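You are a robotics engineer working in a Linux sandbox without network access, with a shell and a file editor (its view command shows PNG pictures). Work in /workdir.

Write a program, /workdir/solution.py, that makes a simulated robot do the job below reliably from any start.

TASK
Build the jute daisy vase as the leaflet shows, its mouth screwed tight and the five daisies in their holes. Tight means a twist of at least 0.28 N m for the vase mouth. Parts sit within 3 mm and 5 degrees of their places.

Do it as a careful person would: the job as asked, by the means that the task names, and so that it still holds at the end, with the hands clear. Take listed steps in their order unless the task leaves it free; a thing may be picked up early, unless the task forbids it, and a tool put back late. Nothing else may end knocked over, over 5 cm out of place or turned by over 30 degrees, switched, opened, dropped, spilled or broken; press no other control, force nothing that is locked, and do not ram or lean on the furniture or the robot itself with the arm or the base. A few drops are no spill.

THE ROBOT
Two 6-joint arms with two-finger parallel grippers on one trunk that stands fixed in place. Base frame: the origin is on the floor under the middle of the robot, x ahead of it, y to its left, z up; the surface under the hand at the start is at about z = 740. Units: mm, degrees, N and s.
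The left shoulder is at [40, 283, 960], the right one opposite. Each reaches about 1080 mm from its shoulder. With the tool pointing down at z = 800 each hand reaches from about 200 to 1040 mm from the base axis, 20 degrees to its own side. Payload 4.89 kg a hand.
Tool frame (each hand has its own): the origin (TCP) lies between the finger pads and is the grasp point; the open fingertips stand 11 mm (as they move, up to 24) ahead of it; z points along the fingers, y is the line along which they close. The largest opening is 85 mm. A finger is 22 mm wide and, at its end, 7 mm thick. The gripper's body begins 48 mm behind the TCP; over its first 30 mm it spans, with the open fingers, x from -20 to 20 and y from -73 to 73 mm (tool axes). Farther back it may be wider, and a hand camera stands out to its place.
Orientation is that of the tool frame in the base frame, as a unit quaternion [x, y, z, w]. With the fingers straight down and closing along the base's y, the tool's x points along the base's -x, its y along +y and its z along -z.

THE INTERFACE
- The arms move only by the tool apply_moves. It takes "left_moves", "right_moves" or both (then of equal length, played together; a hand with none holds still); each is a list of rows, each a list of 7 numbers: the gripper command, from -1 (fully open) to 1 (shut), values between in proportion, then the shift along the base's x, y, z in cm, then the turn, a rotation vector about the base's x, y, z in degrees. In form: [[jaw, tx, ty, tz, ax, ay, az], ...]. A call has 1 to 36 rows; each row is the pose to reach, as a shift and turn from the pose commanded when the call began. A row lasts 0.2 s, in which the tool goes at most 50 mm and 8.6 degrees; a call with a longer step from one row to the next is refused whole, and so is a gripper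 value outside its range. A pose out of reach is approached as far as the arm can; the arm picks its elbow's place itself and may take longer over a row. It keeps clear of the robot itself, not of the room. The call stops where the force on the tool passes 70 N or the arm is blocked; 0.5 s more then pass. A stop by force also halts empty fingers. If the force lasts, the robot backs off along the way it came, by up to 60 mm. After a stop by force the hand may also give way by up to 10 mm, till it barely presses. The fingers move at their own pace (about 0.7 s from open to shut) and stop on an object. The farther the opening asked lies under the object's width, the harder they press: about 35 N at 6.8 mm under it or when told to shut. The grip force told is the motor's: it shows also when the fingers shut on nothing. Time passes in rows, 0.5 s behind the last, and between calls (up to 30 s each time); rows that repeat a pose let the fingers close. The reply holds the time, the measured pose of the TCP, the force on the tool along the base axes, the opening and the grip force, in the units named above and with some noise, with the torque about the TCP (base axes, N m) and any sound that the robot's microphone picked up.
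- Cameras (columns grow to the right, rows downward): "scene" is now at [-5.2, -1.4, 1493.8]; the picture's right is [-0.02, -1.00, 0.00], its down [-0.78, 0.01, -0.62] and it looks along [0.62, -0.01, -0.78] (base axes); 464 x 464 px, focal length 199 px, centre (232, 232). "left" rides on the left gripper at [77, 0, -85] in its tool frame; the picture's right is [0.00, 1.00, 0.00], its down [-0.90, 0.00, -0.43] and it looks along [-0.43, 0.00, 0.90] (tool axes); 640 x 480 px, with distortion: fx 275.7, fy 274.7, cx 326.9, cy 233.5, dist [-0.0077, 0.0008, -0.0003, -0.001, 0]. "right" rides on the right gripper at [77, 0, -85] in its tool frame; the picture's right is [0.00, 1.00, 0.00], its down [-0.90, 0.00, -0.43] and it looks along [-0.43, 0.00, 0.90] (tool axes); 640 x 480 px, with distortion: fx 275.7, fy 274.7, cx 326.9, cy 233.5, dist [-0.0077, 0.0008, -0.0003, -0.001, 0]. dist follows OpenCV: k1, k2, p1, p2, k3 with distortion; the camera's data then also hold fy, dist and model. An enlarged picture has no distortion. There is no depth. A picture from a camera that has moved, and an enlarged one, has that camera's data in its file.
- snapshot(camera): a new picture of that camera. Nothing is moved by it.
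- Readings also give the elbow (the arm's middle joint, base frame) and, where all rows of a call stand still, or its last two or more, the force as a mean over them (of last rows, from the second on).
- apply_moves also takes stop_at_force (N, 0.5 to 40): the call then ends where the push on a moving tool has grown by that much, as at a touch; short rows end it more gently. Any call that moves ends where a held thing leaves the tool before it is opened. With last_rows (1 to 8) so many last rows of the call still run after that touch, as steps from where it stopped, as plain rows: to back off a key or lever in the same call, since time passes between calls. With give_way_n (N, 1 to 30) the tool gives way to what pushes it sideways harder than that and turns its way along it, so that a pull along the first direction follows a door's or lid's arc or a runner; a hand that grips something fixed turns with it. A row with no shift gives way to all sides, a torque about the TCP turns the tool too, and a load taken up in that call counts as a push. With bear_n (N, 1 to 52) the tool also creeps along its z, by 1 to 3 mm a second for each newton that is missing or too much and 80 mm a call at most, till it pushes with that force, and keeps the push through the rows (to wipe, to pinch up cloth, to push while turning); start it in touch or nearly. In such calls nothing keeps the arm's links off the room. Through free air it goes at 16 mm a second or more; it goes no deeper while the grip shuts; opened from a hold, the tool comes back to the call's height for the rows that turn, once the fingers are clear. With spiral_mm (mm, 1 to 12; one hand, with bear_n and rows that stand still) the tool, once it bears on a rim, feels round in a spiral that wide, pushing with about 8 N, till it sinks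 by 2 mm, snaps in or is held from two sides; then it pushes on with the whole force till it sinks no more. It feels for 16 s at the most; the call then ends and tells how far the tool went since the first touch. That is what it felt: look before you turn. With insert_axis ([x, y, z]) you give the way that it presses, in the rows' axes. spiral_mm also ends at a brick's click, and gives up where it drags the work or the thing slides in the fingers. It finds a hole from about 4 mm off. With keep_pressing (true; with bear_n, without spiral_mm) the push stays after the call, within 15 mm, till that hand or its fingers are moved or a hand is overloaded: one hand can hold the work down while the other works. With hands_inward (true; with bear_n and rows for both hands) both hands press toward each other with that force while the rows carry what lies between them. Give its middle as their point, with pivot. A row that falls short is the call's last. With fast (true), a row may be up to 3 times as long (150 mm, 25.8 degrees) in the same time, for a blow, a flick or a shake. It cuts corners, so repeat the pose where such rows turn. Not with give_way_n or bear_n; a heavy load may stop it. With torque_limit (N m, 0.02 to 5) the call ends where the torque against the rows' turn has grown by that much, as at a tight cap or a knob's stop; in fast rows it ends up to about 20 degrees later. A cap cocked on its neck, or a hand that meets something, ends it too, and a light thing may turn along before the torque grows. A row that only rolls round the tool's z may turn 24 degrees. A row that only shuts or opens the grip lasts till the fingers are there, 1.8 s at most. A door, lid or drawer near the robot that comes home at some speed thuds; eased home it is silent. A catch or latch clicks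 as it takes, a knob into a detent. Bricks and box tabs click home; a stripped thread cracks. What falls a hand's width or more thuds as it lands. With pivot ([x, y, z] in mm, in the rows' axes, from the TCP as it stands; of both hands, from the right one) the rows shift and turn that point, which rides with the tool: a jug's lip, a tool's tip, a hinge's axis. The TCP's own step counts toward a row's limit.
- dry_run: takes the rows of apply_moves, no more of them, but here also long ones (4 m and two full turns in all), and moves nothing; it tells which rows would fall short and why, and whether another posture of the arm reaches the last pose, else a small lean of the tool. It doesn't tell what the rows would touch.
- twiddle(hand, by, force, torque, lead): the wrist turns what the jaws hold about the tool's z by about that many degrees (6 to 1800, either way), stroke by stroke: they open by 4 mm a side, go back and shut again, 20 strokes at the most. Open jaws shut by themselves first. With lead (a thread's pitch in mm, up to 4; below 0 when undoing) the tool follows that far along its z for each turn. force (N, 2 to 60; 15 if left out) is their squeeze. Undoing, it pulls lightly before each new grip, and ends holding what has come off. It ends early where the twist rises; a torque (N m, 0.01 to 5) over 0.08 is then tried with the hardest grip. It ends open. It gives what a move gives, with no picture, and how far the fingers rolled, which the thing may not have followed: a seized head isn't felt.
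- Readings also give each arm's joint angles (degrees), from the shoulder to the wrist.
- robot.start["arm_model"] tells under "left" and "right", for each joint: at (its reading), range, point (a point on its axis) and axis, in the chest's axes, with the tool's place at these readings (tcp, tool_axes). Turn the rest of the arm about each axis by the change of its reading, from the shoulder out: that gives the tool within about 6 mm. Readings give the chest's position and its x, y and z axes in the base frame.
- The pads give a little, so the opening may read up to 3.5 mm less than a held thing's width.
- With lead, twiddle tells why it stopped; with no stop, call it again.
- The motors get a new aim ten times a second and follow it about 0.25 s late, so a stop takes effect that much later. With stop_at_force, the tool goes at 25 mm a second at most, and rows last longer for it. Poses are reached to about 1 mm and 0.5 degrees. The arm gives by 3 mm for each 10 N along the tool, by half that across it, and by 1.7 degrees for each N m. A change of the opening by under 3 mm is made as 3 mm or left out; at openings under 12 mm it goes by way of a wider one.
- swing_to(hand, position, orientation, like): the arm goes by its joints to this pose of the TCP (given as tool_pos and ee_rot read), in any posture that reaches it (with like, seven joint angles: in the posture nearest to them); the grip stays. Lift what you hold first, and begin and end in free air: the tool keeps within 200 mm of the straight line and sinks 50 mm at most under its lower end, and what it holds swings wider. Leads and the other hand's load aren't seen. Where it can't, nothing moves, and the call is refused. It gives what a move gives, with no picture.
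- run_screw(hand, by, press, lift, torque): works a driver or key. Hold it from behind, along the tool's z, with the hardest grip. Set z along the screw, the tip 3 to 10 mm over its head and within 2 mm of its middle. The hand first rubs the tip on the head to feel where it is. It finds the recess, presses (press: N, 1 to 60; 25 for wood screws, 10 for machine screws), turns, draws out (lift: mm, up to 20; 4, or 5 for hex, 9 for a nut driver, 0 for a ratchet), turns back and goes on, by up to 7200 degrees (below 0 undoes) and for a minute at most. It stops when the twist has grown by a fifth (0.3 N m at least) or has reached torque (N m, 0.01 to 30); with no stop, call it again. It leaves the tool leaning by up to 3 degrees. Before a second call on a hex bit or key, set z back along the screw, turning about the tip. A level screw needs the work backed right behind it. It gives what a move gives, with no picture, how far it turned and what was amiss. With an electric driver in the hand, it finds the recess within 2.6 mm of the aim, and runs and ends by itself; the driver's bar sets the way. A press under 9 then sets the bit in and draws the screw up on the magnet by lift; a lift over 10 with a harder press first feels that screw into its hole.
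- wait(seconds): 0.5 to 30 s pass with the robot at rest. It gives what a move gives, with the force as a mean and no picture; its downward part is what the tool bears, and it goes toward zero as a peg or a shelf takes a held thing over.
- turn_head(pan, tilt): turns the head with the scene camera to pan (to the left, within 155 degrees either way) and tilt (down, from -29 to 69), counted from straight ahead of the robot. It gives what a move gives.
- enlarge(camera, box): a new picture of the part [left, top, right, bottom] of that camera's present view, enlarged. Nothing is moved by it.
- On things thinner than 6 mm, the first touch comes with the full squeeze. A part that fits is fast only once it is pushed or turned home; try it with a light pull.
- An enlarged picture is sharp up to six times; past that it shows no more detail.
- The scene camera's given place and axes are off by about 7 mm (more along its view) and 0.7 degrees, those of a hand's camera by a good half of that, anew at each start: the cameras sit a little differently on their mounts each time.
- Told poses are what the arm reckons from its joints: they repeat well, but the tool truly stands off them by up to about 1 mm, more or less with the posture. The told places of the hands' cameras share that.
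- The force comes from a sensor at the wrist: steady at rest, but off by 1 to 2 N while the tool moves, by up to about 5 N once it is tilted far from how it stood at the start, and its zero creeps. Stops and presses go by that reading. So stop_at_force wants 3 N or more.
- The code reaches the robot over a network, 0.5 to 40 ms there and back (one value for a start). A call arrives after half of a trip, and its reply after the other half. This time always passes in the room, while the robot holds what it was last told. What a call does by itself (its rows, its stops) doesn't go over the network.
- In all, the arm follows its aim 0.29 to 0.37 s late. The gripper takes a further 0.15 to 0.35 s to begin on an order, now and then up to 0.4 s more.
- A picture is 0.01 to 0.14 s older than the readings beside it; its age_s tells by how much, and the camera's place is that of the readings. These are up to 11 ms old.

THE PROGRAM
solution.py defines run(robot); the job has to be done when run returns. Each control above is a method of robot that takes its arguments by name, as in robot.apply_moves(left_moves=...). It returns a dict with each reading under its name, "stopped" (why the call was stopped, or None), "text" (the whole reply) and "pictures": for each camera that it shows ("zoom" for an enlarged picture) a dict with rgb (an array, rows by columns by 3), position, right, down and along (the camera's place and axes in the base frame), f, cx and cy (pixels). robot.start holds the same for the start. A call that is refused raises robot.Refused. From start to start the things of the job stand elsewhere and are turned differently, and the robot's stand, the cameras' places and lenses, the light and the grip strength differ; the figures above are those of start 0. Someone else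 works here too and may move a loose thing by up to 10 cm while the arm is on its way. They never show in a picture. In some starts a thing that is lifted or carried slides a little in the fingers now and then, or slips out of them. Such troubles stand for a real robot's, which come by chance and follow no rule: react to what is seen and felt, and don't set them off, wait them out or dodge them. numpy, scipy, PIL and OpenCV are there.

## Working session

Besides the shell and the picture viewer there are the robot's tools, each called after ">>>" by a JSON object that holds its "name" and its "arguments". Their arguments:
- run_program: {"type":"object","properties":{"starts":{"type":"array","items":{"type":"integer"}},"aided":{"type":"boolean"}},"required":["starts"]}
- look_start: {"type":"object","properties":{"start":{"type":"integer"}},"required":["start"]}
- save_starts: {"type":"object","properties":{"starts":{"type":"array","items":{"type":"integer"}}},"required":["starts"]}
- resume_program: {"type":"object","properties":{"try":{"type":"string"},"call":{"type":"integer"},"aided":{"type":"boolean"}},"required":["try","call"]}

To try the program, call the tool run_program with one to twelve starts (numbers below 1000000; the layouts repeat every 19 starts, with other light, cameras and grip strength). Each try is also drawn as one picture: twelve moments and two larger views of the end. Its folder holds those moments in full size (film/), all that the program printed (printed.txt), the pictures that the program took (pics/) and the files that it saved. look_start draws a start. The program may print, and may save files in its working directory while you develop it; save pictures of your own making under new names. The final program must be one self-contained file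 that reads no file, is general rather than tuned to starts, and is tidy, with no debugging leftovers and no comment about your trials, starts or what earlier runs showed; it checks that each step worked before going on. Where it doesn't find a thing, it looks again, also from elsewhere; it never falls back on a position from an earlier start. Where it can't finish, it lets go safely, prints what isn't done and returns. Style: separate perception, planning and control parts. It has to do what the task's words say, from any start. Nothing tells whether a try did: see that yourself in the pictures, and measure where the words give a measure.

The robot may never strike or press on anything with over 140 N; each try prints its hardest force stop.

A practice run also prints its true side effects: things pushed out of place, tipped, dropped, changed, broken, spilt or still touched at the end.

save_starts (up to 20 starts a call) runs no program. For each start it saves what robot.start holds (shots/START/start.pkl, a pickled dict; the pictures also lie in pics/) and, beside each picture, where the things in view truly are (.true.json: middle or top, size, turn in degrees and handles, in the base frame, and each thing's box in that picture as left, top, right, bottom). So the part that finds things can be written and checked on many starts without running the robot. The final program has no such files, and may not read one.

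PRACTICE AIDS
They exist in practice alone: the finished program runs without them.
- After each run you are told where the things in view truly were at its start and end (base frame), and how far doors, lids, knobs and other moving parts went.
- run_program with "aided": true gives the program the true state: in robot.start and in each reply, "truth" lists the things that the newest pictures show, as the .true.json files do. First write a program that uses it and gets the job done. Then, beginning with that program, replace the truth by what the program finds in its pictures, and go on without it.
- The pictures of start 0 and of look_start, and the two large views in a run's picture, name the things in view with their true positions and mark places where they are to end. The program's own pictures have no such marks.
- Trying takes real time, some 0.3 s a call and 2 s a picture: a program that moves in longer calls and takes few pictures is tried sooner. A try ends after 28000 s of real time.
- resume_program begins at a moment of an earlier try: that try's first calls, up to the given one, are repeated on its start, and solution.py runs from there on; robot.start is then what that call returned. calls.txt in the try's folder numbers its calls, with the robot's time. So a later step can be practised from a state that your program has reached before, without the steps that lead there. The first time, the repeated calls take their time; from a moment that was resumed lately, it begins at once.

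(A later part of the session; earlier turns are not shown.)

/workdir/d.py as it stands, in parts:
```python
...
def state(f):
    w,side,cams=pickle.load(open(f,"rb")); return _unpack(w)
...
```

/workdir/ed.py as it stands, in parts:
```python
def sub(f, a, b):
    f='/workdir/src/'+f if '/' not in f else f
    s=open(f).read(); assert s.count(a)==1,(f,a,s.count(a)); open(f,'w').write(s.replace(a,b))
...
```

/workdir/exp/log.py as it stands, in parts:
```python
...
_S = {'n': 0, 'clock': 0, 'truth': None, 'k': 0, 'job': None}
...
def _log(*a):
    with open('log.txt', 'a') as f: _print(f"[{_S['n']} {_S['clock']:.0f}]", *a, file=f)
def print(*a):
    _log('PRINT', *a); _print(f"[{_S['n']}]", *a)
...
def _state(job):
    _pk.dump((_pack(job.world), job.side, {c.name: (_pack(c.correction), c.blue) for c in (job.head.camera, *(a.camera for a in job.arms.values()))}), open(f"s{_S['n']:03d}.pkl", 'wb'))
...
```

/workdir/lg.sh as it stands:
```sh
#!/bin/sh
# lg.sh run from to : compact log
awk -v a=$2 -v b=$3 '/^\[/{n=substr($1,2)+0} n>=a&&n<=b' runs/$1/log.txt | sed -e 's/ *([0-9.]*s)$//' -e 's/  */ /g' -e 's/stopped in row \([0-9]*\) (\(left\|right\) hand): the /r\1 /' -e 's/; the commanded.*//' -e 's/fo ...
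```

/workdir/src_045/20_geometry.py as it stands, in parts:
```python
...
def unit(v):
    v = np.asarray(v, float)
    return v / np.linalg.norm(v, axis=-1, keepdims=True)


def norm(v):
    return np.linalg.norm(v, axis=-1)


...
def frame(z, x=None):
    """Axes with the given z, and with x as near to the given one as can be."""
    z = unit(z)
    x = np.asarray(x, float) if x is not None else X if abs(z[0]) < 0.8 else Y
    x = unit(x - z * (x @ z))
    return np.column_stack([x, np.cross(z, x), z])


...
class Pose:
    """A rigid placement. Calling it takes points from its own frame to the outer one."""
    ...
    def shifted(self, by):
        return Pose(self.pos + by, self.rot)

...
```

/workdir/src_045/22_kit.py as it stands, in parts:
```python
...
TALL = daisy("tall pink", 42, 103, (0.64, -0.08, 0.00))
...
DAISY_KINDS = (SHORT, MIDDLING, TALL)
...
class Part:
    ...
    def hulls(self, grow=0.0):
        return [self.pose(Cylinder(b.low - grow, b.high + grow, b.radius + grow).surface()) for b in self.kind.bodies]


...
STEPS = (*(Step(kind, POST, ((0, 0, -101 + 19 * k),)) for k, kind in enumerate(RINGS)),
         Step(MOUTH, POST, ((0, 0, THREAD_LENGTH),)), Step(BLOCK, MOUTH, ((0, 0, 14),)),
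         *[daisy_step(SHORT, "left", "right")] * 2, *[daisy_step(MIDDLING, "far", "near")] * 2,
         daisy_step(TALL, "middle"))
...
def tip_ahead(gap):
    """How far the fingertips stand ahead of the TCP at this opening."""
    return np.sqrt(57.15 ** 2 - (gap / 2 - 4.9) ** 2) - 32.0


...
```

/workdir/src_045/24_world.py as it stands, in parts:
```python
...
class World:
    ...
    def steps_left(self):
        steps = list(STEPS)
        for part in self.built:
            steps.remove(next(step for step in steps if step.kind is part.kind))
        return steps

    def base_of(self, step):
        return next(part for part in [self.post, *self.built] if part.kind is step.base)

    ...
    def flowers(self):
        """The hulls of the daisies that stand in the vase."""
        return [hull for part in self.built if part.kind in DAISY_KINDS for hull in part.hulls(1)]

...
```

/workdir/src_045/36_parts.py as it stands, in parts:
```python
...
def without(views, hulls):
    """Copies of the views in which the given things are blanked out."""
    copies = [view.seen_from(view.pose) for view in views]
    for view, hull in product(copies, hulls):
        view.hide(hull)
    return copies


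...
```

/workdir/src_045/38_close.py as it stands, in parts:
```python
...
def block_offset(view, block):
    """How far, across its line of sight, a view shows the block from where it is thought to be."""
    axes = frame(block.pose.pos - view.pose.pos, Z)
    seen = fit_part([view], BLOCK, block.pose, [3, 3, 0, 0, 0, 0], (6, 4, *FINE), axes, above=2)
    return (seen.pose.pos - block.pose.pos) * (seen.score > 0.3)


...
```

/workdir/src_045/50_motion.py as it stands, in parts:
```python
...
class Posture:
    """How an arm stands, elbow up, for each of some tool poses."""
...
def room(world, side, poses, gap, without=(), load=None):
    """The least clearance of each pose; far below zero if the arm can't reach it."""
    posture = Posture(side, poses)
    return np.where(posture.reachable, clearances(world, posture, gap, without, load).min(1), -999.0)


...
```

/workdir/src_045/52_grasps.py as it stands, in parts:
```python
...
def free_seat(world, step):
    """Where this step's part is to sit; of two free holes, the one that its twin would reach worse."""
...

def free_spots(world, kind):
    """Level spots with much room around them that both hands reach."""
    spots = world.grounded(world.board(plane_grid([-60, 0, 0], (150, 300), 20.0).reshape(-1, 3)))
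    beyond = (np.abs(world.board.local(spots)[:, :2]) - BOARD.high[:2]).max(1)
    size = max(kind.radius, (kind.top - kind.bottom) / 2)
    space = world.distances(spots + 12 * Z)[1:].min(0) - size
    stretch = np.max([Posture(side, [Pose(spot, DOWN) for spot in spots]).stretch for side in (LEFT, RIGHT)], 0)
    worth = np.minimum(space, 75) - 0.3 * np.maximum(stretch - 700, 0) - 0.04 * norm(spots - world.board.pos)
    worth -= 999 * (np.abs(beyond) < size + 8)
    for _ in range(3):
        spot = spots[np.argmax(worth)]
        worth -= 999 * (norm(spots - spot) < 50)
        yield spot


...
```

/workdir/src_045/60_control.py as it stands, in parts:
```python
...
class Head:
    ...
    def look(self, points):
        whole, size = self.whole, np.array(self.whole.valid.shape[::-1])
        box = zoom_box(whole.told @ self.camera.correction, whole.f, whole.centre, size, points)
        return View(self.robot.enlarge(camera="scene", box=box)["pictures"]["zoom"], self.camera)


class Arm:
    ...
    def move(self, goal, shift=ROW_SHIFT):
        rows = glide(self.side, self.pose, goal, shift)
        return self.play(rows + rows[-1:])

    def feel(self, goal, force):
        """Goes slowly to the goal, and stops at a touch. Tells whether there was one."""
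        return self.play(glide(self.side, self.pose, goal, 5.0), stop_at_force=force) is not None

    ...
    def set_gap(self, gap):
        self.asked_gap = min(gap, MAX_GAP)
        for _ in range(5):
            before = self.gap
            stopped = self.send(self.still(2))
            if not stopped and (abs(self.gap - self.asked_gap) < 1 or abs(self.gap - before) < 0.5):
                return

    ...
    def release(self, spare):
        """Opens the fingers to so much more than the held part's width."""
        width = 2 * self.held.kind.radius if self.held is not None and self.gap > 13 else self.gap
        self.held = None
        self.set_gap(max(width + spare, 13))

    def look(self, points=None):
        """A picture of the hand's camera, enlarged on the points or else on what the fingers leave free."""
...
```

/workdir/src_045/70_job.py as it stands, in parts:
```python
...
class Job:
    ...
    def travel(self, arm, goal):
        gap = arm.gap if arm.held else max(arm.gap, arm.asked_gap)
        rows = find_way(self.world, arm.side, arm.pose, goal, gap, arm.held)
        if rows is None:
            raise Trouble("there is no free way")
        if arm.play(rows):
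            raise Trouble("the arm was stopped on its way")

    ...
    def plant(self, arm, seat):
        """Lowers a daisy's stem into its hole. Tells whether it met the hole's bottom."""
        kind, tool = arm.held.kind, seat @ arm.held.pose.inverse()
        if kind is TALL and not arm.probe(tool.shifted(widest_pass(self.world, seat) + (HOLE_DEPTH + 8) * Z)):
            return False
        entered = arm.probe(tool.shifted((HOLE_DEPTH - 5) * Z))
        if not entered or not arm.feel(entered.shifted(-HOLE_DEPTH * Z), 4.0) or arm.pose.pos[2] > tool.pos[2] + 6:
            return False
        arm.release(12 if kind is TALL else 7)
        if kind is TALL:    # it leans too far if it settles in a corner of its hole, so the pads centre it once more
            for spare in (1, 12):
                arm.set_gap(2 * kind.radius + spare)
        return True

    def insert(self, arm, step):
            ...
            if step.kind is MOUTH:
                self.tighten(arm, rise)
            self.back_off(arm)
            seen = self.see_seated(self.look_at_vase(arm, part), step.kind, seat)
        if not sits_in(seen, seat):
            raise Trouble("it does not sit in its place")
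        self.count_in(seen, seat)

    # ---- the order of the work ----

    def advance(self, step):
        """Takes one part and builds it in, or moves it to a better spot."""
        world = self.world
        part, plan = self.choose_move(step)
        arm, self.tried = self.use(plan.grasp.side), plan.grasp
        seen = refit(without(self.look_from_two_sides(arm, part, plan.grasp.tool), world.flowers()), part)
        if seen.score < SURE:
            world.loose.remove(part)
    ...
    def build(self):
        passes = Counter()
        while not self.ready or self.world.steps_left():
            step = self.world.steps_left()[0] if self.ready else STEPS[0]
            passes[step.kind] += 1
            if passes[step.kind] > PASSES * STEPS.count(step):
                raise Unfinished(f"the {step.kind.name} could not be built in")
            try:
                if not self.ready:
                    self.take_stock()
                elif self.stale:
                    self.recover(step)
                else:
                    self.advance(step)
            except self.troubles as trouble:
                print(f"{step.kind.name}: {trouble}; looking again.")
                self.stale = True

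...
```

```bash
cd /workdir && export OMP_NUM_THREADS=1 && python - <<'E'
from ed import *
sub('52_grasps.py','def free_spots(world, kind):','''def nudges(world, side, step):
    """Tool poses and openings at which the fingers stand the daisies upright, once those of a step are in.

    Each head is centred across its row. After the last step, the pairs are also pushed together along their rows.
    """
    block = world.base_of(step).pose
    spans = [(place, across, 2 * step.kind.radius + 0.6) for place in step.places for across in (X, Y)
             if across @ place == 0]
    for pair in dict.fromkeys(other for other in STEPS[::-1] if step is STEPS[-1] and len(other.places) == 2):
        a, b = np.array(pair.places)
        spans.append(((a + b) / 2, unit(a - b), norm(a - b) + 2 * pair.kind.radius - 1))
    for middle, across, width in spans:
        pos = block(middle) + (tip_ahead(width) - 4) * Z
        tools = [Pose(pos, frame(-Z, np.cross(Z, block.rot @ way))) for way in (across, -across)]
        yield tools[np.argmin(np.abs(Posture(side, tools).roll))], width


def free_spots(world, kind):''')
sub('70_job.py','''        arm.release(12 if kind is TALL else 7)
        if kind is TALL:    # it leans too far if it settles in a corner of its hole, so the pads centre it once more
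            for spare in (1, 12):
                arm.set_gap(2 * kind.radius + spare)
        return True
''','''        arm.release(12 if kind is TALL else 7)
        return True
''')
sub('70_job.py','''    # ---- the order of the work ----
''','''    def straighten(self, step):
        """The daisies have play in their holes: the fingers close round the heads till they just don't press."""
        world, arm = self.world, self.arms[self.side]
        block = world.base_of(step)
        for tool, width in nudges(world, arm.side, step):
            arm.set_gap(width + 15)
            self.travel(arm, tool.shifted(25 * Z))
            view, across = without([arm.look(block.hulls(10)[0])], world.flowers())[0], tool.rot[:, 1]
            if not arm.feel(tool.shifted(across * (across @ block_offset(view, block))), 4.0):
                arm.set_gap(width)
                arm.set_gap(width + 15)
            arm.move(tool.shifted(25 * Z), 15.0)

    # ---- the order of the work ----
''')
sub('70_job.py','''                    self.advance(step)
            except''','''                    self.advance(step)
                if step.kind in DAISY_KINDS and step not in self.world.steps_left():
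                    self.straighten(step)
            except''')
E
cat >> exp/log.py <<'E'
def _leans():
    t = _S['truth'] or []
    b = [x for x in t if x['name'].startswith('five')]
    return b and f"blk {b[0]['centre'][:2]} {b[0]['yaw']} " + ' '.join(f"{x['name'][0]}{x['tilt']}{[int(v) for v in np.subtract(x['centre'], b[0]['centre'])[:2]]}" for x in t if 'daisy' in x['name'] and x['centre'][2] > 880)
_nudges = nudges
def nudges(world, side, step):
    for tool, width in _nudges(world, side, step):
        _log('NUDGE', step.kind.name, tool.pos, tool.rot[:, 1], width); yield tool, width
        _log('   before:', _leans())
_straighten = Job.straighten
def _str(s, step):
    _state(s); _straighten(s, step)
    s.head.look(s.world.base_of(step).hulls(60)[0]); _log('AFTER', _leans())
    _pk.dump((None, None, _S['truth']), open(f"d{_S['n']:03d}_fit_planted{_S['k']}9.pkl", 'wb')) if step.kind is TALL else None
Job.straighten = _str
E
cat > t_nud.py <<'E'
from d import *
w=state(sorted(glob.glob('runs/045_start311/s*.pkl'))[-1])
w.built.append(Part(TALL,free_seat(w,STEPS[-1])))
for st in (STEPS[7],STEPS[9],STEPS[11]):
    w2=replace(w,built=[p for p in w.built if p.kind not in DAISY_KINDS or DAISY_KINDS.index(p.kind)<=DAISY_KINDS.index(st.kind)])
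    for side in (1,-1):
        for tool,width in nudges(w2,side,st): print(st.kind.name,side,tool.pos,tool.rot[:,1],round(width,1),Posture(side,[tool]).roll,room(w2,side,[tool,tool.shifted(25*Z)],width+15))
E
python t_nud.py && ./build.sh exp/log.py
```

```text
short red daisy 1 [725.14  24.57 952.79] [ 1.   -0.01  0.  ] 29.6 [69.65] [ 6.59 20.07]
short red daisy 1 [724.86 -13.83 952.79] [ 1.   -0.01  0.  ] 29.6 [67.] [ 7.13 20.  ]
short red daisy -1 [725.14  24.57 952.79] [-1.    0.01  0.  ] 29.6 [-65.46] [ 6.59 20.07]
short red daisy -1 [724.86 -13.83 952.79] [-1.    0.01  0.  ] 29.6 [-68.06] [ 7.13 20.  ]
middling white daisy 1 [744.2    5.23 974.79] [ 0.01  1.   -0.  ] 29.6 [-21.17] [ 7.2  19.89]
middling white daisy 1 [705.81   5.51 974.79] [ 0.01  1.   -0.  ] 29.6 [-22.23] [ 5.57 19.71]
middling white daisy -1 [744.2    5.23 974.79] [ 0.01  1.   -0.  ] 29.6 [22.71] [ 7.2  19.89]
middling white daisy -1 [705.81   5.51 974.79] [ 0.01  1.   -0.  ] 29.6 [23.83] [ 5.57 19.71]
tall pink daisy 1 [725.     5.37 997.25] [ 1.   -0.01  0.  ] 42.6 [68.31] [ 8.23 21.1 ]
tall pink daisy 1 [725.     5.37 997.25] [ 0.01  1.   -0.  ] 42.6 [-21.69] [ 8.23 21.1 ]
tall pink daisy 1 [725.     5.37 968.15] [ 1.   -0.01  0.  ] 66.4 [68.31] [ 3.26 19.67]
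tall pink daisy 1 [725.     5.37 946.15] [ 0.01  1.   -0.  ] 66.4 [-21.69] [ 7.02 19.96]
tall pink daisy -1 [725.     5.37 997.25] [-1.    0.01  0.  ] 42.6 [-66.74] [ 8.23 21.1 ]
tall pink daisy -1 [725.     5.37 997.25] [ 0.01  1.   -0.  ] 42.6 [23.26] [ 8.23 21.1 ]
tall pink daisy -1 [725.     5.37 968.15] [-1.    0.01  0.  ] 66.4 [-66.74] [ 3.26 19.67]
tall pink daisy -1 [725.     5.37 946.15] [ 0.01  1.   -0.  ] 66.4 [23.26] [ 7.02 19.96]
2452 solution.py
```

>>> {"name": "run_program", "arguments": {"starts": [315,321,322,323,324,325,326,327], "aided": true}}

```text
start 315: the program ran to its end; ended at 730 s after 457 calls; force stops 0; side effects: none; picture: runs/046_start315/film.png
truly, at the start (base frame, mm): green wound ring middle [533.0, 236.0, 758.0], turned 87.0 degrees; cream wound ring middle [714.0, 156.0, 758.0], turned 47.0 degrees; red wound ring middle [652.0, 360.0, 758.0], turned -133.0 degrees; beige wound ring middle [665.0, 255.0, 758.0], turned -90.0 degrees; purple wound ring middle [575.0, 165.0, 758.0], turned -90.0 degrees; five-hole stem block middle [572.0, -195.0, 762.0], turned -111.0 degrees; short twine daisy middle [524.0, -202.0, 756.0], turned -162.0 degrees; short twine daisy middle [731.0, 228.0, 764.0], turned -156.0 degrees; middling twine daisy middle [636.0, -21.0, 758.0], turned -97.0 degrees; middling twine daisy middle [672.0, -302.0, 749.0], turned 98.0 degrees; tall twine daisy middle [728.0, -54.0, 761.0], turned -176.0 degrees; vase mouth middle [523.0, -70.0, 764.0], turned 73.0 degrees; vase foot middle [625.0, 55.0, 812.0], turned -90.0 degrees; project board middle [625.0, 55.0, 756.0], turned -90.0 degrees
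truly, at the end (base frame, mm): green wound ring middle [625.0, 54.0, 774.0], turned 63.0 degrees; cream wound ring middle [625.0, 55.0, 793.0], turned 33.0 degrees; red wound ring middle [625.0, 55.0, 812.0], turned -172.0 degrees; beige wound ring middle [626.0, 55.0, 831.0], turned -121.0 degrees; purple wound ring middle [625.0, 55.0, 850.0], turned -111.0 degrees; five-hole stem block middle [625.0, 55.0, 889.0], turned -90.0 degrees; short twine daisy middle [626.0, 36.0, 908.0], turned 135.0 degrees; short twine daisy middle [626.0, 73.0, 908.0], turned -11.0 degrees; middling twine daisy middle [608.0, 54.0, 919.0], turned -166.0 degrees; middling twine daisy middle [646.0, 53.0, 919.0], turned 169.0 degrees; tall twine daisy middle [627.0, 55.0, 931.0], turned 162.0 degrees; vase mouth middle [625.0, 55.0, 875.0], turned 11.0 degrees
[212] The mouth is tight: it bore 0.85 N m.
[456] The vase is built.

start 321: the program ran to its end; ended at 2131 s after 846 calls; force stops 0; side effects: none; picture: runs/046_start321/film.png
truly, at the start (base frame, mm): green wound ring middle [648.0, 350.0, 758.0], turned -29.0 degrees; cream wound ring middle [764.0, 263.0, 758.0], turned -15.0 degrees; red wound ring middle [731.0, 481.0, 758.0], turned -90.0 degrees; beige wound ring middle [765.0, 355.0, 758.0], turned -90.0 degrees; purple wound ring middle [645.0, 267.0, 758.0], turned -168.0 degrees; five-hole stem block middle [637.0, -100.0, 762.0], turned -12.0 degrees; short twine daisy middle [743.0, -233.0, 749.0], turned -119.0 degrees; short twine daisy middle [825.0, -22.0, 764.0], turned -14.0 degrees; middling twine daisy middle [810.0, 100.0, 758.0], turned -171.0 degrees; middling twine daisy middle [748.0, -108.0, 758.0], turned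 -180.0 degrees; tall twine daisy middle [731.0, -43.0, 761.0], turned 178.0 degrees; vase mouth middle [675.0, 40.0, 764.0], turned -90.0 degrees; vase foot middle [725.0, 155.0, 812.0], turned -90.0 degrees; project board middle [725.0, 155.0, 756.0], turned -90.0 degrees
truly, at the end (base frame, mm): green wound ring middle [725.0, 156.0, 774.0], turned -52.0 degrees; cream wound ring middle [725.0, 156.0, 793.0], turned -30.0 degrees; red wound ring middle [725.0, 157.0, 812.0], turned -127.0 degrees; beige wound ring middle [726.0, 157.0, 831.0], turned -124.0 degrees; purple wound ring middle [726.0, 157.0, 850.0], turned 165.0 degrees; five-hole stem block middle [727.0, 157.0, 889.0], turned -1.0 degrees; short twine daisy middle [743.0, -233.0, 749.0], turned -119.0 degrees; short twine daisy middle [573.0, 12.0, 749.0], turned 87.0 degrees; middling twine daisy middle [810.0, 100.0, 758.0], turned -171.0 degrees; middling twine daisy middle [748.0, -108.0, 758.0], turned -180.0 degrees; tall twine daisy middle [540.0, 148.0, 752.0], turned -117.0 degrees; vase mouth middle [726.0, 156.0, 875.0], turned -162.0 degrees
truly, parts that move: light switch rocker turns from -7 (shut) to 7 (open) degrees: 7 at the start, 7 to 7 on the way, 7 at the end
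[216] The mouth is tight: it bore 0.86 N m.
[243] stem block: it does not sit in its place; looking again.
[289] stem block: it is not where it was; looking again.
[406] stem block: there is no room to grasp it; looking again.
[496] stem block: it is not where it was; looking again.
[582] stem block: there is no room to grasp it; looking again.
[668] stem block: there is no room to grasp it; looking again.
[759] stem block: it is not where it was; looking again.
[845] Stopped, as the stem block could not be built in. Not built in: stem block, short red daisy, short red daisy, middling white daisy, middling white daisy, tall pink daisy.

start 322: the program ran to its end; ended at 880 s after 522 calls; force stops 0; side effects: none; picture: runs/046_start322/film.png
truly, at the start (base frame, mm): green wound ring middle [743.0, 142.0, 758.0], turned 25.0 degrees; cream wound ring middle [876.0, 218.0, 758.0], turned 92.0 degrees; red wound ring middle [675.0, 273.0, 758.0], turned 123.0 degrees; beige wound ring middle [865.0, 89.0, 758.0], turned 86.0 degrees; purple wound ring middle [684.0, 24.0, 758.0], turned 73.0 degrees; five-hole stem block middle [739.0, -145.0, 762.0], turned 148.0 degrees; short twine daisy middle [873.0, -261.0, 764.0], turned -169.0 degrees; short twine daisy middle [875.0, 16.0, 756.0], turned 36.0 degrees; middling twine daisy middle [898.0, -66.0, 754.0], turned -65.0 degrees; middling twine daisy middle [667.0, -199.0, 754.0], turned 101.0 degrees; tall twine daisy middle [799.0, -43.0, 761.0], turned 128.0 degrees; vase mouth middle [725.0, -60.0, 764.0], turned -90.0 degrees; vase foot middle [775.0, 55.0, 812.0], turned -90.0 degrees; project board middle [775.0, 55.0, 756.0], turned -90.0 degrees
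truly, at the end (base frame, mm): green wound ring middle [775.0, 56.0, 774.0], turned 21.0 degrees; cream wound ring middle [774.0, 55.0, 793.0], turned 76.0 degrees; red wound ring middle [775.0, 56.0, 812.0], turned 93.0 degrees; beige wound ring middle [776.0, 56.0, 831.0], turned 124.0 degrees; purple wound ring middle [774.0, 56.0, 850.0], turned 56.0 degrees; five-hole stem block middle [775.0, 54.0, 889.0], turned 89.0 degrees; short twine daisy middle [774.0, 36.0, 908.0], turned 166.0 degrees; short twine daisy middle [775.0, 73.0, 908.0], turned -35.0 degrees; middling twine daisy middle [757.0, 53.0, 919.0], turned 13.0 degrees; middling twine daisy middle [795.0, 56.0, 919.0], turned 164.0 degrees; tall twine daisy middle [777.0, 56.0, 931.0], turned 169.0 degrees; vase mouth middle [775.0, 55.0, 875.0], turned -151.0 degrees
[211] The mouth is tight: it bore 0.75 N m.
[521] The vase is built.

start 323: the program ran to its end; ended at 876 s after 531 calls; force stops 0; side effects: none; picture: runs/046_start323/film.png
truly, at the start (base frame, mm): green wound ring middle [570.0, 66.0, 758.0], turned -9.0 degrees; cream wound ring middle [702.0, 185.0, 758.0], turned 89.0 degrees; red wound ring middle [595.0, 287.0, 758.0], turned -134.0 degrees; beige wound ring middle [769.0, 263.0, 758.0], turned -133.0 degrees; purple wound ring middle [750.0, 343.0, 758.0], turned -89.0 degrees; five-hole stem block middle [570.0, -192.0, 762.0], turned -164.0 degrees; short twine daisy middle [743.0, -328.0, 749.0], turned 133.0 degrees; short twine daisy middle [771.0, 28.0, 764.0], turned -154.0 degrees; middling twine daisy middle [764.0, -63.0, 788.0], turned -104.0 degrees; middling twine daisy middle [697.0, -204.0, 758.0], turned 3.0 degrees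; tall twine daisy middle [729.0, -145.0, 803.0], turned -90.0 degrees; vase mouth middle [579.0, -42.0, 764.0], turned 10.0 degrees; vase foot middle [675.0, 55.0, 812.0], turned -90.0 degrees; project board middle [675.0, 55.0, 756.0], turned -90.0 degrees; vase leaflet middle [942.0, 172.0, 873.0], turned -94.0 degrees
truly, at the end (base frame, mm): green wound ring middle [676.0, 55.0, 774.0], turned -20.0 degrees; cream wound ring middle [675.0, 55.0, 793.0], turned 68.0 degrees; red wound ring middle [675.0, 55.0, 812.0], turned -164.0 degrees; beige wound ring middle [675.0, 55.0, 831.0], turned -159.0 degrees; purple wound ring middle [675.0, 55.0, 850.0], turned -125.0 degrees; five-hole stem block middle [675.0, 56.0, 889.0], turned 180.0 degrees; short twine daisy middle [675.0, 38.0, 908.0], turned -103.0 degrees; short twine daisy middle [674.0, 75.0, 908.0], turned -149.0 degrees; middling twine daisy middle [657.0, 55.0, 919.0], turned 162.0 degrees; middling twine daisy middle [693.0, 58.0, 919.0], turned 143.0 degrees; tall twine daisy middle [675.0, 55.0, 931.0], turned -49.0 degrees; vase mouth middle [675.0, 55.0, 875.0], turned -52.0 degrees
[55] cream ring: it has been moved; looking again.
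[237] The mouth is tight: it bore 0.76 N m.
[530] The vase is built.

start 324: the program ran to its end; ended at 817 s after 485 calls; force stops 0; side effects: none; picture: runs/046_start324/film.png
truly, at the start (base frame, mm): green wound ring middle [641.0, 265.0, 758.0], turned 101.0 degrees; cream wound ring middle [813.0, 134.0, 758.0], turned -165.0 degrees; red wound ring middle [783.0, 366.0, 758.0], turned -129.0 degrees; beige wound ring middle [765.0, 255.0, 758.0], turned -90.0 degrees; purple wound ring middle [742.0, 448.0, 749.0], turned -175.0 degrees; five-hole stem block middle [667.0, -188.0, 762.0], turned -23.0 degrees; short twine daisy middle [636.0, 27.0, 764.0], turned -21.0 degrees; short twine daisy middle [743.0, -92.0, 764.0], turned 175.0 degrees; middling twine daisy middle [843.0, 200.0, 753.0], turned 161.0 degrees; middling twine daisy middle [791.0, -330.0, 749.0], turned 178.0 degrees; tall twine daisy middle [868.0, -72.0, 757.0], turned -132.0 degrees; vase mouth middle [675.0, -60.0, 764.0], turned -90.0 degrees; vase foot middle [725.0, 55.0, 812.0], turned -90.0 degrees; project board middle [725.0, 55.0, 756.0], turned -90.0 degrees
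truly, at the end (base frame, mm): green wound ring middle [725.0, 55.0, 774.0], turned 79.0 degrees; cream wound ring middle [724.0, 55.0, 793.0], turned -173.0 degrees; red wound ring middle [725.0, 56.0, 812.0], turned -157.0 degrees; beige wound ring middle [725.0, 56.0, 831.0], turned -121.0 degrees; purple wound ring middle [725.0, 56.0, 850.0], turned 138.0 degrees; five-hole stem block middle [725.0, 55.0, 889.0], turned -1.0 degrees; short twine daisy middle [726.0, 73.0, 908.0], turned 164.0 degrees; short twine daisy middle [724.0, 36.0, 908.0], turned 168.0 degrees; middling twine daisy middle [707.0, 55.0, 919.0], turned 29.0 degrees; middling twine daisy middle [743.0, 56.0, 919.0], turned 172.0 degrees; tall twine daisy middle [725.0, 57.0, 931.0], turned -104.0 degrees; vase mouth middle [725.0, 55.0, 875.0], turned -151.0 degrees
[203] The mouth is tight: it bore 0.97 N m.
[484] The vase is built.

start 325: the program ran to its end; ended at 833 s after 503 calls; force stops 0; side effects: none; picture: runs/046_start325/film.png
truly, at the start (base frame, mm): green wound ring middle [674.0, 236.0, 758.0], turned -16.0 degrees; cream wound ring middle [875.0, 95.0, 758.0], turned 83.0 degrees; red wound ring middle [747.0, 358.0, 758.0], turned -23.0 degrees; beige wound ring middle [775.0, 245.0, 758.0], turned -170.0 degrees; purple wound ring middle [725.0, 165.0, 758.0], turned -90.0 degrees; five-hole stem block middle [675.0, 88.0, 762.0], turned 49.0 degrees; short twine daisy middle [732.0, -45.0, 764.0], turned 26.0 degrees; short twine daisy middle [860.0, 172.0, 764.0], turned 151.0 degrees; middling twine daisy middle [770.0, -122.0, 758.0], turned -169.0 degrees; middling twine daisy middle [863.0, -312.0, 753.0], turned 166.0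 degrees; tall twine daisy middle [921.0, -127.0, 752.0], turned -36.0 degrees; vase mouth middle [794.0, -285.0, 761.0], turned -2.0 degrees; vase foot middle [775.0, 55.0, 812.0], turned -90.0 degrees; project board middle [775.0, 55.0, 756.0], turned -90.0 degrees
truly, at the end (base frame, mm): green wound ring middle [775.0, 55.0, 774.0], turned -28.0 degrees; cream wound ring middle [774.0, 55.0, 793.0], turned 69.0 degrees; red wound ring middle [774.0, 55.0, 812.0], turned -53.0 degrees; beige wound ring middle [775.0, 56.0, 831.0], turned 179.0 degrees; purple wound ring middle [775.0, 55.0, 850.0], turned -110.0 degrees; five-hole stem block middle [775.0, 54.0, 889.0], turned 1.0 degrees; short twine daisy middle [776.0, 35.0, 908.0], turned 170.0 degrees; short twine daisy middle [774.0, 73.0, 908.0], turned 3.0 degrees; middling twine daisy middle [793.0, 56.0, 919.0], turned -164.0 degrees; middling twine daisy middle [757.0, 55.0, 919.0], turned -65.0 degrees; tall twine daisy middle [776.0, 53.0, 931.0], turned 13.0 degrees; vase mouth middle [775.0, 55.0, 875.0], turned -37.0 degrees
truly, parts that move: light switch rocker turns from -7 (shut) to 7 (open) degrees: 7 at the start, 7 to 7 on the way, 7 at the end
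[86] red ring: it slipped out of the fingers; looking again.
[237] The mouth is tight: it bore 0.79 N m.
[395] middling white daisy: there is no free way; looking again.
[502] The vase is built.

start 326: the program ran to its end; ended at 887 s after 534 calls; force stops 0; side effects: none; picture: runs/046_start326/film.png
truly, at the start (base frame, mm): green wound ring middle [524.0, 130.0, 758.0], turned 75.0 degrees; cream wound ring middle [608.0, -154.0, 758.0], turned 27.0 degrees; red wound ring middle [633.0, 239.0, 758.0], turned -136.0 degrees; beige wound ring middle [665.0, 155.0, 758.0], turned -90.0 degrees; purple wound ring middle [718.0, 228.0, 758.0], turned 88.0 degrees; five-hole stem block middle [616.0, -281.0, 762.0], turned -68.0 degrees; short twine daisy middle [543.0, -238.0, 764.0], turned 95.0 degrees; short twine daisy middle [768.0, -17.0, 749.0], turned -85.0 degrees; middling twine daisy middle [768.0, -90.0, 779.0], turned -102.0 degrees; middling twine daisy middle [709.0, -398.0, 749.0], turned 72.0 degrees; tall twine daisy middle [729.0, -94.0, 761.0], turned -171.0 degrees; vase mouth middle [619.0, -433.0, 755.0], turned -71.0 degrees; vase foot middle [625.0, -45.0, 812.0], turned -90.0 degrees; project board middle [625.0, -45.0, 756.0], turned -90.0 degrees; vase leaflet middle [899.0, -63.0, 873.0], turned -95.0 degrees
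truly, at the end (base frame, mm): green wound ring middle [625.0, -44.0, 774.0], turned 51.0 degrees; cream wound ring middle [625.0, -44.0, 793.0], turned 31.0 degrees; red wound ring middle [625.0, -44.0, 812.0], turned -177.0 degrees; beige wound ring middle [625.0, -44.0, 831.0], turned -124.0 degrees; purple wound ring middle [625.0, -44.0, 850.0], turned 50.0 degrees; five-hole stem block middle [625.0, -46.0, 889.0], turned 2.0 degrees; short twine daisy middle [625.0, -27.0, 908.0], turned 170.0 degrees; short twine daisy middle [626.0, -64.0, 908.0], turned 34.0 degrees; middling twine daisy middle [605.0, -45.0, 919.0], turned -159.0 degrees; middling twine daisy middle [643.0, -46.0, 919.0], turned -169.0 degrees; tall twine daisy middle [623.0, -45.0, 931.0], turned 3.0 degrees; vase mouth middle [625.0, -45.0, 875.0], turned -126.0 degrees
[236] The mouth is tight: it bore 0.81 N m.
[379] middling white daisy: it is not where it was; looking again.
[533] The vase is built.

start 327: the program ran to its end; ended at 793 s after 491 calls; force stops 0; side effects: none; picture: runs/046_start327/film.png
truly, at the start (base frame, mm): green wound ring middle [660.0, 381.0, 758.0], turned -33.0 degrees; cream wound ring middle [720.0, 201.0, 758.0], turned 122.0 degrees; red wound ring middle [547.0, 319.0, 758.0], turned -69.0 degrees; beige wound ring middle [665.0, 305.0, 758.0], turned -90.0 degrees; purple wound ring middle [538.0, 172.0, 758.0], turned -121.0 degrees; five-hole stem block middle [617.0, -251.0, 757.0], turned -102.0 degrees; short twine daisy middle [737.0, -193.0, 754.0], turned 127.0 degrees; short twine daisy middle [771.0, 221.0, 768.0], turned -101.0 degrees; middling twine daisy middle [759.0, 28.0, 753.0], turned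 -137.0 degrees; middling twine daisy middle [698.0, -280.0, 749.0], turned -85.0 degrees; tall twine daisy middle [623.0, -18.0, 761.0], turned 19.0 degrees; vase mouth middle [555.0, 1.0, 764.0], turned 115.0 degrees; vase foot middle [625.0, 105.0, 812.0], turned -90.0 degrees; project board middle [625.0, 105.0, 756.0], turned -90.0 degrees; vase leaflet middle [907.0, 67.0, 873.0], turned -95.0 degrees
truly, at the end (base frame, mm): green wound ring middle [625.0, 105.0, 774.0], turned -70.0 degrees; cream wound ring middle [625.0, 105.0, 793.0], turned 106.0 degrees; red wound ring middle [626.0, 105.0, 812.0], turned -98.0 degrees; beige wound ring middle [625.0, 105.0, 831.0], turned -122.0 degrees; purple wound ring middle [626.0, 105.0, 850.0], turned -136.0 degrees; five-hole stem block middle [625.0, 105.0, 889.0], turned -90.0 degrees; short twine daisy middle [625.0, 86.0, 908.0], turned 90.0 degrees; short twine daisy middle [624.0, 123.0, 908.0], turned 109.0 degrees; middling twine daisy middle [607.0, 104.0, 919.0], turned -56.0 degrees; middling twine daisy middle [643.0, 105.0, 919.0], turned -10.0 degrees; tall twine daisy middle [625.0, 104.0, 931.0], turned -133.0 degrees; vase mouth middle [625.0, 105.0, 875.0], turned 53.0 degrees
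[209] The mouth is tight: it bore 0.87 N m.
[268] short red daisy: it is not where it was; looking again.
[490] The vase is built.
```

```bash
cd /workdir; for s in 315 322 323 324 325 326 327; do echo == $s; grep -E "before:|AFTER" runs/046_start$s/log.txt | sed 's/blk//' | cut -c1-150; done
```

```text
== 315
[301 517]    before:  [625.0, 55.0] -90.0 s5[1, -20] s2[1, 19]
[308 525]    before:  [625.0, 55.0] -90.0 s3[0, -20] s2[1, 19]
[309 525] AFTER  [625.0, 55.0] -90.0 s3[0, -20] s2[1, 19]
[374 620]    before:  [625.0, 55.0] -90.0 s4[0, -20] s2[1, 19] m5[-17, 1] m3[21, 0]
[381 629]    before:  [625.0, 55.0] -90.0 s4[0, -20] s2[1, 19] m3[-17, -1] m3[21, 0]
[382 629] AFTER  [625.0, 55.0] -90.0 s4[0, -20] s2[1, 19] m3[-17, -1] m3[21, 0]
[434 692]    before:  [625.0, 55.0] -90.0 s4[0, -21] s2[1, 19] m1[-19, -2] m3[21, -1] t1[1, -1]
[441 702]    before:  [625.0, 55.0] -90.0 s4[0, -21] s2[1, 19] m1[-19, -2] m3[21, -1] t3[2, -1]
[448 713]    before:  [625.0, 55.0] -90.0 s4[1, -21] s2[1, 19] m4[-17, -1] m4[21, -2] t3[2, 0]
[455 724]    before:  [625.0, 55.0] -90.0 s3[1, -19] s3[1, 18] m4[-17, -1] m4[21, -2] t3[2, 0]
[456 724] AFTER  [625.0, 55.0] -90.0 s3[1, -19] s3[1, 18] m4[-17, -1] m4[21, -2] t3[2, 0]
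== 322
[336 610]    before:  [775.0, 55.0] 90.0 s0[0, -20] s0[0, 18]
[343 619]    before:  [775.0, 55.0] 90.0 s0[0, -20] s0[0, 18]
[344 619] AFTER  [775.0, 55.0] 90.0 s0[0, -20] s0[0, 18]
[423 741]    before:  [775.0, 54.0] 89.0 s0[-1, -19] s0[0, 19] m5[-18, -1] m4[20, 1]
[430 749]    before:  [775.0, 54.0] 89.0 s0[-1, -19] s0[0, 19] m4[-18, 1] m5[20, 2]
[431 749] AFTER  [775.0, 54.0] 89.0 s0[-1, -19] s0[0, 19] m4[-18, 1] m5[20, 2]
[499 843]    before:  [775.0, 54.0] 89.0 s0[-1, -19] s0[0, 19] m5[-18, -1] m5[20, 2] t3[-1, 3]
[506 853]    before:  [775.0, 54.0] 89.0 s0[-1, -19] s0[0, 19] m5[-18, -1] m5[20, 2] t3[2, 1]
[513 864]    before:  [775.0, 54.0] 89.0 s0[-1, -19] s0[0, 19] m5[-18, -1] m5[20, 2] t4[2, 2]
[520 875]    before:  [775.0, 54.0] 89.0 s3[-1, -18] s0[0, 19] m5[-18, -1] m5[20, 2] t4[2, 2]
[521 875] AFTER  [775.0, 54.0] 89.0 s3[-1, -18] s0[0, 19] m5[-18, -1] m5[20, 2] t4[2, 2]
== 323
[341 612]    before:  [675.0, 56.0] -179.0 s0[0, -19] s3[0, 20]
[348 620]    before:  [675.0, 56.0] -179.0 s0[0, -19] s3[0, 20]
[349 620] AFTER  [675.0, 56.0] -179.0 s0[0, -19] s3[0, 20]
[447 771]    before:  [675.0, 56.0] 180.0 s0[0, -19] s4[-1, 20] m4[-18, 1] m3[18, 0]
[454 779]    before:  [675.0, 56.0] 180.0 s0[0, -19] s4[-1, 20] m3[-18, -1] m3[18, 0]
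[455 779] AFTER  [675.0, 56.0] 180.0 s0[0, -19] s4[-1, 20] m3[-18, -1] m3[18, 0]
[508 839]    before:  [675.0, 56.0] 180.0 s0[0, -18] s4[-1, 20] m3[-18, -1] m4[18, 2] t1[0, -1]
[515 850]    before:  [675.0, 56.0] 180.0 s0[0, -18] s4[-1, 20] m3[-18, -1] m4[18, 2] t1[0, -1]
[522 860]    before:  [675.0, 56.0] 180.0 s0[0, -18] s4[-1, 20] m3[-18, -1] m4[18, 2] t1[0, -1]
[529 871]    before:  [675.0, 56.0] 180.0 s0[0, -18] s4[-1, 19] m3[-18, -1] m4[18, 2] t1[0, -1]
[530 871] AFTER  [675.0, 56.0] 180.0 s0[0, -18] s4[-1, 19] m3[-18, -1] m4[18, 2] t1[0, -1]
== 324
[307 562]    before:  [725.0, 55.0] -1.0 s3[1, 20] s4[-1, -18]
[314 571]    before:  [725.0, 55.0] -1.0 s3[1, 20] s3[0, -18]
[315 571] AFTER  [725.0, 55.0] -1.0 s3[1, 20] s3[0, -18]
[400 698]    before:  [725.0, 55.0] -1.0 s3[1, 20] s4[-1, -18] m3[-20, 2] m3[19, 1]
[407 706]    before:  [725.0, 55.0] -1.0 s3[1, 20] s4[-1, -18] m2[-20, 0] m3[19, 1]
[408 706] AFTER  [725.0, 55.0] -1.0 s3[1, 20] s4[-1, -18] m2[-20, 0] m3[19, 1]
[460 775]    before:  [725.0, 55.0] -1.0 s3[1, 20] s4[-1, -19] m2[-20, 0] m3[19, 1] t3[0, 2]
[467 786]    before:  [725.0, 55.0] -1.0 s3[1, 20] s4[-1, -19] m2[-20, 0] m3[19, 1] t3[0, 2]
[476 799]    before:  [725.0, 55.0] -1.0 s3[1, 20] s4[-1, -19] m1[-18, 0] m4[18, 1] t3[0, 2]
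[483 812]    before:  [725.0, 55.0] -1.0 s1[1, 18] s4[-1, -19] m1[-18, 0] m4[18, 1] t3[0, 2]
[484 812] AFTER  [725.0, 55.0] -1.0 s1[1, 18] s4[-1, -19] m1[-18, 0] m4[18, 1] t3[0, 2]
== 325
[326 576]    before:  [775.0, 55.0] 0.0 s2[-1, -18] s0[-1, 20]
[333 584]    before:  [775.0, 55.0] 0.0 s0[0, -19] s0[-1, 20]
[334 584] AFTER  [775.0, 55.0] 0.0 s0[0, -19] s0[-1, 20]
[480 793]    before:  [775.0, 54.0] 1.0 s0[1, -19] s0[-1, 20] m4[19, 2] m3[-20, 1] t2[1, -1]
[487 803]    before:  [775.0, 54.0] 1.0 s0[1, -19] s0[-1, 20] m4[19, 2] m3[-20, 1] t1[1, 1]
[494 814]    before:  [775.0, 54.0] 1.0 s0[1, -19] s0[-1, 20] m4[18, 2] m4[-18, 1] t1[1, 1]
[501 827]    before:  [775.0, 54.0] 1.0 s0[1, -19] s2[-1, 19] m4[18, 2] m4[-18, 1] t2[1, -1]
[502 827] AFTER  [775.0, 54.0] 1.0 s0[1, -19] s2[-1, 19] m4[18, 2] m4[-18, 1] t2[1, -1]
== 326
[324 559]    before:  [625.0, -45.0] 0.0 s3[0, 20] s4[1, -19]
[331 568]    before:  [625.0, -45.0] 0.0 s3[0, 20] s3[0, -19]
[332 568] AFTER  [625.0, -45.0] 0.0 s3[0, 20] s3[0, -19]
[450 769]    before:  [625.0, -46.0] 2.0 s4[0, 20] s3[1, -18] m2[-20, 1] m3[21, 0]
[457 777]    before:  [625.0, -46.0] 2.0 s4[0, 20] s3[1, -18] m3[-20, 1] m3[21, 0]
[458 777] AFTER  [625.0, -46.0] 2.0 s4[0, 20] s3[1, -18] m3[-20, 1] m3[21, 0]
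[511 849]    before:  [625.0, -46.0] 2.0 s4[0, 20] s2[1, -19] m3[-20, 1] m3[21, 0] t2[0, -2]
[518 860]    before:  [625.0, -46.0] 2.0 s4[0, 20] s3[1, -18] m3[-20, 1] m3[21, 0] t3[2, 0]
[525 871]    before:  [625.0, -46.0] 2.0 s4[0, 20] s3[1, -18] m3[-20, 1] m2[18, 0] t3[-2, 1]
[532 882]    before:  [625.0, -46.0] 2.0 s4[0, 19] s3[1, -18] m3[-20, 1] m2[18, 0] t3[-2, 1]
[533 882] AFTER  [625.0, -46.0] 2.0 s4[0, 19] s3[1, -18] m3[-20, 1] m2[18, 0] t3[-2, 1]
== 327
[337 587]    before:  [625.0, 105.0] -90.0 s0[1, -19] s3[0, 19]
[344 596]    before:  [625.0, 105.0] -90.0 s1[0, -19] s3[0, 19]
[345 596] AFTER  [625.0, 105.0] -90.0 s1[0, -19] s3[0, 19]
[409 684]    before:  [625.0, 106.0] -90.0 s0[1, -20] s3[0, 18] m3[-19, 1] m0[20, 0]
[416 693]    before:  [625.0, 106.0] -90.0 s0[1, -20] s3[0, 18] m2[-19, -1] m0[20, 0]
[417 693] AFTER  [625.0, 106.0] -90.0 s0[1, -20] s3[0, 18] m2[-19, -1] m0[20, 0]
[468 756]    before:  [625.0, 106.0] -90.0 s0[0, -19] s4[0, 18] m2[-19, -1] m0[20, 0] t0[0, 0]
[475 767]    before:  [625.0, 106.0] -90.0 s0[0, -19] s4[0, 18] m2[-19, -1] m0[20, 0] t1[0, -1]
[482 777]    before:  [625.0, 106.0] -90.0 s0[0, -19] s4[0, 18] m2[-19, -1] m3[18, 1] t1[-1, -1]
[489 788]    before:  [625.0, 105.0] -90.0 s2[0, -19] s4[-1, 18] m3[-18, -1] m3[18, 0] t1[0, -1]
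[490 788] AFTER  [625.0, 105.0] -90.0 s2[0, -19] s4[-1, 18] m3[-18, -1] m3[18, 0] t1[0, -1]
```

```bash
cd /workdir && ./lg.sh 046_start321 205 330 200
```

```text
[205 395] screw 34 False roll 66 F [-0.2 -1.2 -0.8]
[206 398] stop: r8 torque grew by the amount asked
[206 398] screw 34 True roll 71 F [-0.5 -1.4 0.]
[211 404] stop: r4 torque grew by the amount asked
[211 404] screw 34 True roll 75 F [-0.1 -0.5 -0.3]
[215 409] wind_up 0.86
[216 410] PRINT The mouth is tight: it bore 0.86 N m.
[219 412] fit_built vase mouth at [725.2 154.82 875.08] tilt 0.1 score 0.66 err [0.2 -0.18 0.08] tt 0 yaw -163.0 off [0.59 -0.21 0.08]
[219 412] STEP stem block
[219 412] plan_move stem block side 1 builds True slant 0 lean 1 w 50.3 cost 0.3
[223 419] refit stem block at [636.79 -100.31 762.27] tilt 0.1 score 0.99 err [-0.21 -0.31 0.27] tt 0 yaw -12.0 moved 1.3
[223 419] plan_move stem block side 1 builds True slant 0 lean 0 w 50.3 cost 0.3
[226 423] is_there True 0.99
[227 425] feel False left [-0.07 0.12 -0.11] F [-0.5 -0.5 -0.2] gap 66.4 sq 0.0
[229 428] grip True gap 49.9 of 50.3 squeeze 19.7
[232 433] fit_base left vase mouth shift [-0.34 -0.22 0.] score 0.93
[232 433] fit_held stem block at [772.1 118.83 918.] tilt 0.5 score 0.92 err [0.1 -1.17 0.] tt 0 yaw 0.0 slid [0.07 -0.27 0.27] turned [0.25 0.08 0.11]
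[234 436] feel False left [0.13 0.6 -0.3] F [-0.7 -0.6 -0.4] gap 49.9 sq 20.2
[235 437] feel False left [-0.2 -0.4 -0.1] F [-0.7 -0.9 0.] gap 49.9 sq 19.9
[236 438] feel False left [0. -0.2 -0.1] F [-0.5 -0.8 -0.6] gap 49.9 sq 19.5
[237 439] stop: r4 force
[237 439] feel True left [0.13 0.4 11.8] F [-0.5 0. -1.] gap 49.9 sq 19.8
[238 457] >> the left tool went since the first touch: [0.7, 0.6, -2.2]
[239 458] feel False left [0.5 0.3 -0.9] F [-4.8 -1.9 7.6] gap 49.9 sq 19.7
[243 461] fit_built stem block at [726.36 155.85 888.54] tilt 0.1 score 0.16 err [-0.64 -1.15 -0.46] tt 0 yaw -1.0 off [1.5 1.25 -0.46]
[243 461] PRINT stem block: it does not sit in its place; looking again.
[250 466] fit_built stem block at [726.09 155.71 888.59] tilt 0.2 score 0.17 err [-0.91 -1.29 -0.41] tt 0 yaw -1.0 off [1.23 1.11 -0.41]
[250 466] fit_caught stem block at [726.09 155.71 888.58] tilt 0.2 score 0.41 err [-0.91 -1.29 -0.42] tt 0 yaw -1.0
[267 496] find_parts 
 middling white daisy at [747.49 -74.22 762.65] tilt 79.9 score 0.73 err [0.7 -0.66 -1.5] tt 80 yaw -180.0
 middling white daisy at [803.57 132.18 763.93] tilt 79.8 score 0.72 err [-0.07 -1.68 -0.28] tt 80 yaw -171.0
 short red daisy at [721.57 -224.53 753.16] tilt 78.0 score 0.69 err [0.2 -0.66 -0.82] tt 75 yaw -119.0
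 tall pink daisy at [731.85 3.2 769.12] tilt 78.6 score 0.68 err [0.55 0.12 -1.15] tt 79 yaw 178.0
 short red daisy at [819.29 -45.54 762.89] tilt 88.9 score 0.67 err [0.34 -0.32 -1.59] tt 90 yaw -14.0
[284 545] find_parts 
 tall pink daisy at [732.4 2.03 769.51] tilt 78.6 score 0.70 err [1.13 -1.05 -0.74] tt 79 yaw 178.0
 middling white daisy at [739.46 -79.21 775.23] tilt 67.2 score 0.51 err [-2. -2.8 3.66] tt 80 yaw -180.0
 stem block at [332.04 48.3 772.37] tilt 57.8 score 0.45 err [-394.96 -108.7 -116.63] tt 0 yaw -1.0
 middling white daisy at [758.24 -79.96 754.28] tilt 132.9 score 0.40 err [-11.12 13.87 20.11] tt 80 yaw -180.0
[284 545] STEP stem block
[284 545] plan_move stem block side -1 builds True slant -20 lean 38 w 50.3 cost 4.0
[289 584] refit stem block at [335.6 47.49 775.26] tilt 123.5 score 0.10 err [-391.4 -109.51 -113.74] tt 0 yaw -1.0 moved 4.7
[289 584] PRINT stem block: it is not where it was; looking again.
[307 613] find_parts 
 middling white daisy at [803.63 132.2 763.9] tilt 80.0 score 0.72 err [-0.14 -1.7 -0.17] tt 80 yaw -171.0
 middling white daisy at [747.55 -74.18 762.77] tilt 79.8 score 0.72 err [0.71 -0.61 -1.42] tt 80 yaw -180.0
 short red daisy at [721.57 -224.13 752.84] tilt 78.2 score 0.71 err [0.14 -0.45 -1.06] tt 75 yaw -119.0
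 tall pink daisy at [731.77 2.99 769.59] tilt 78.2 score 0.70 err [0.54 -0.02 -0.99] tt 79 yaw 178.0
 short red daisy at [819.18 -45.35 762.8] tilt 89.2 score 0.68 err [0.28 -0.15 -1.54] tt 90 yaw -14.0
 stem block at [836.51 148.39 766.81] tilt 52.3 score 0.37 err [109.51 -8.61 -122.19] tt 0 yaw -1.0
[324 661] find_parts 
 middling white daisy at [747.73 -75. 762.75] tilt 80.9 score 0.73 err [0.6 -1.55 -0.77] tt 80 yaw -180.0
 tall pink daisy at [732.45 2.14 769.08] tilt 79.4 score 0.70 err [0.66 -1.06 -0.53] tt 79 yaw 178.0
 middling white daisy at [749.32 71.9 801.98] tilt 125.7 score 0.38 err [-88.17 -20.85 64.4] tt 80 yaw -171.0
```

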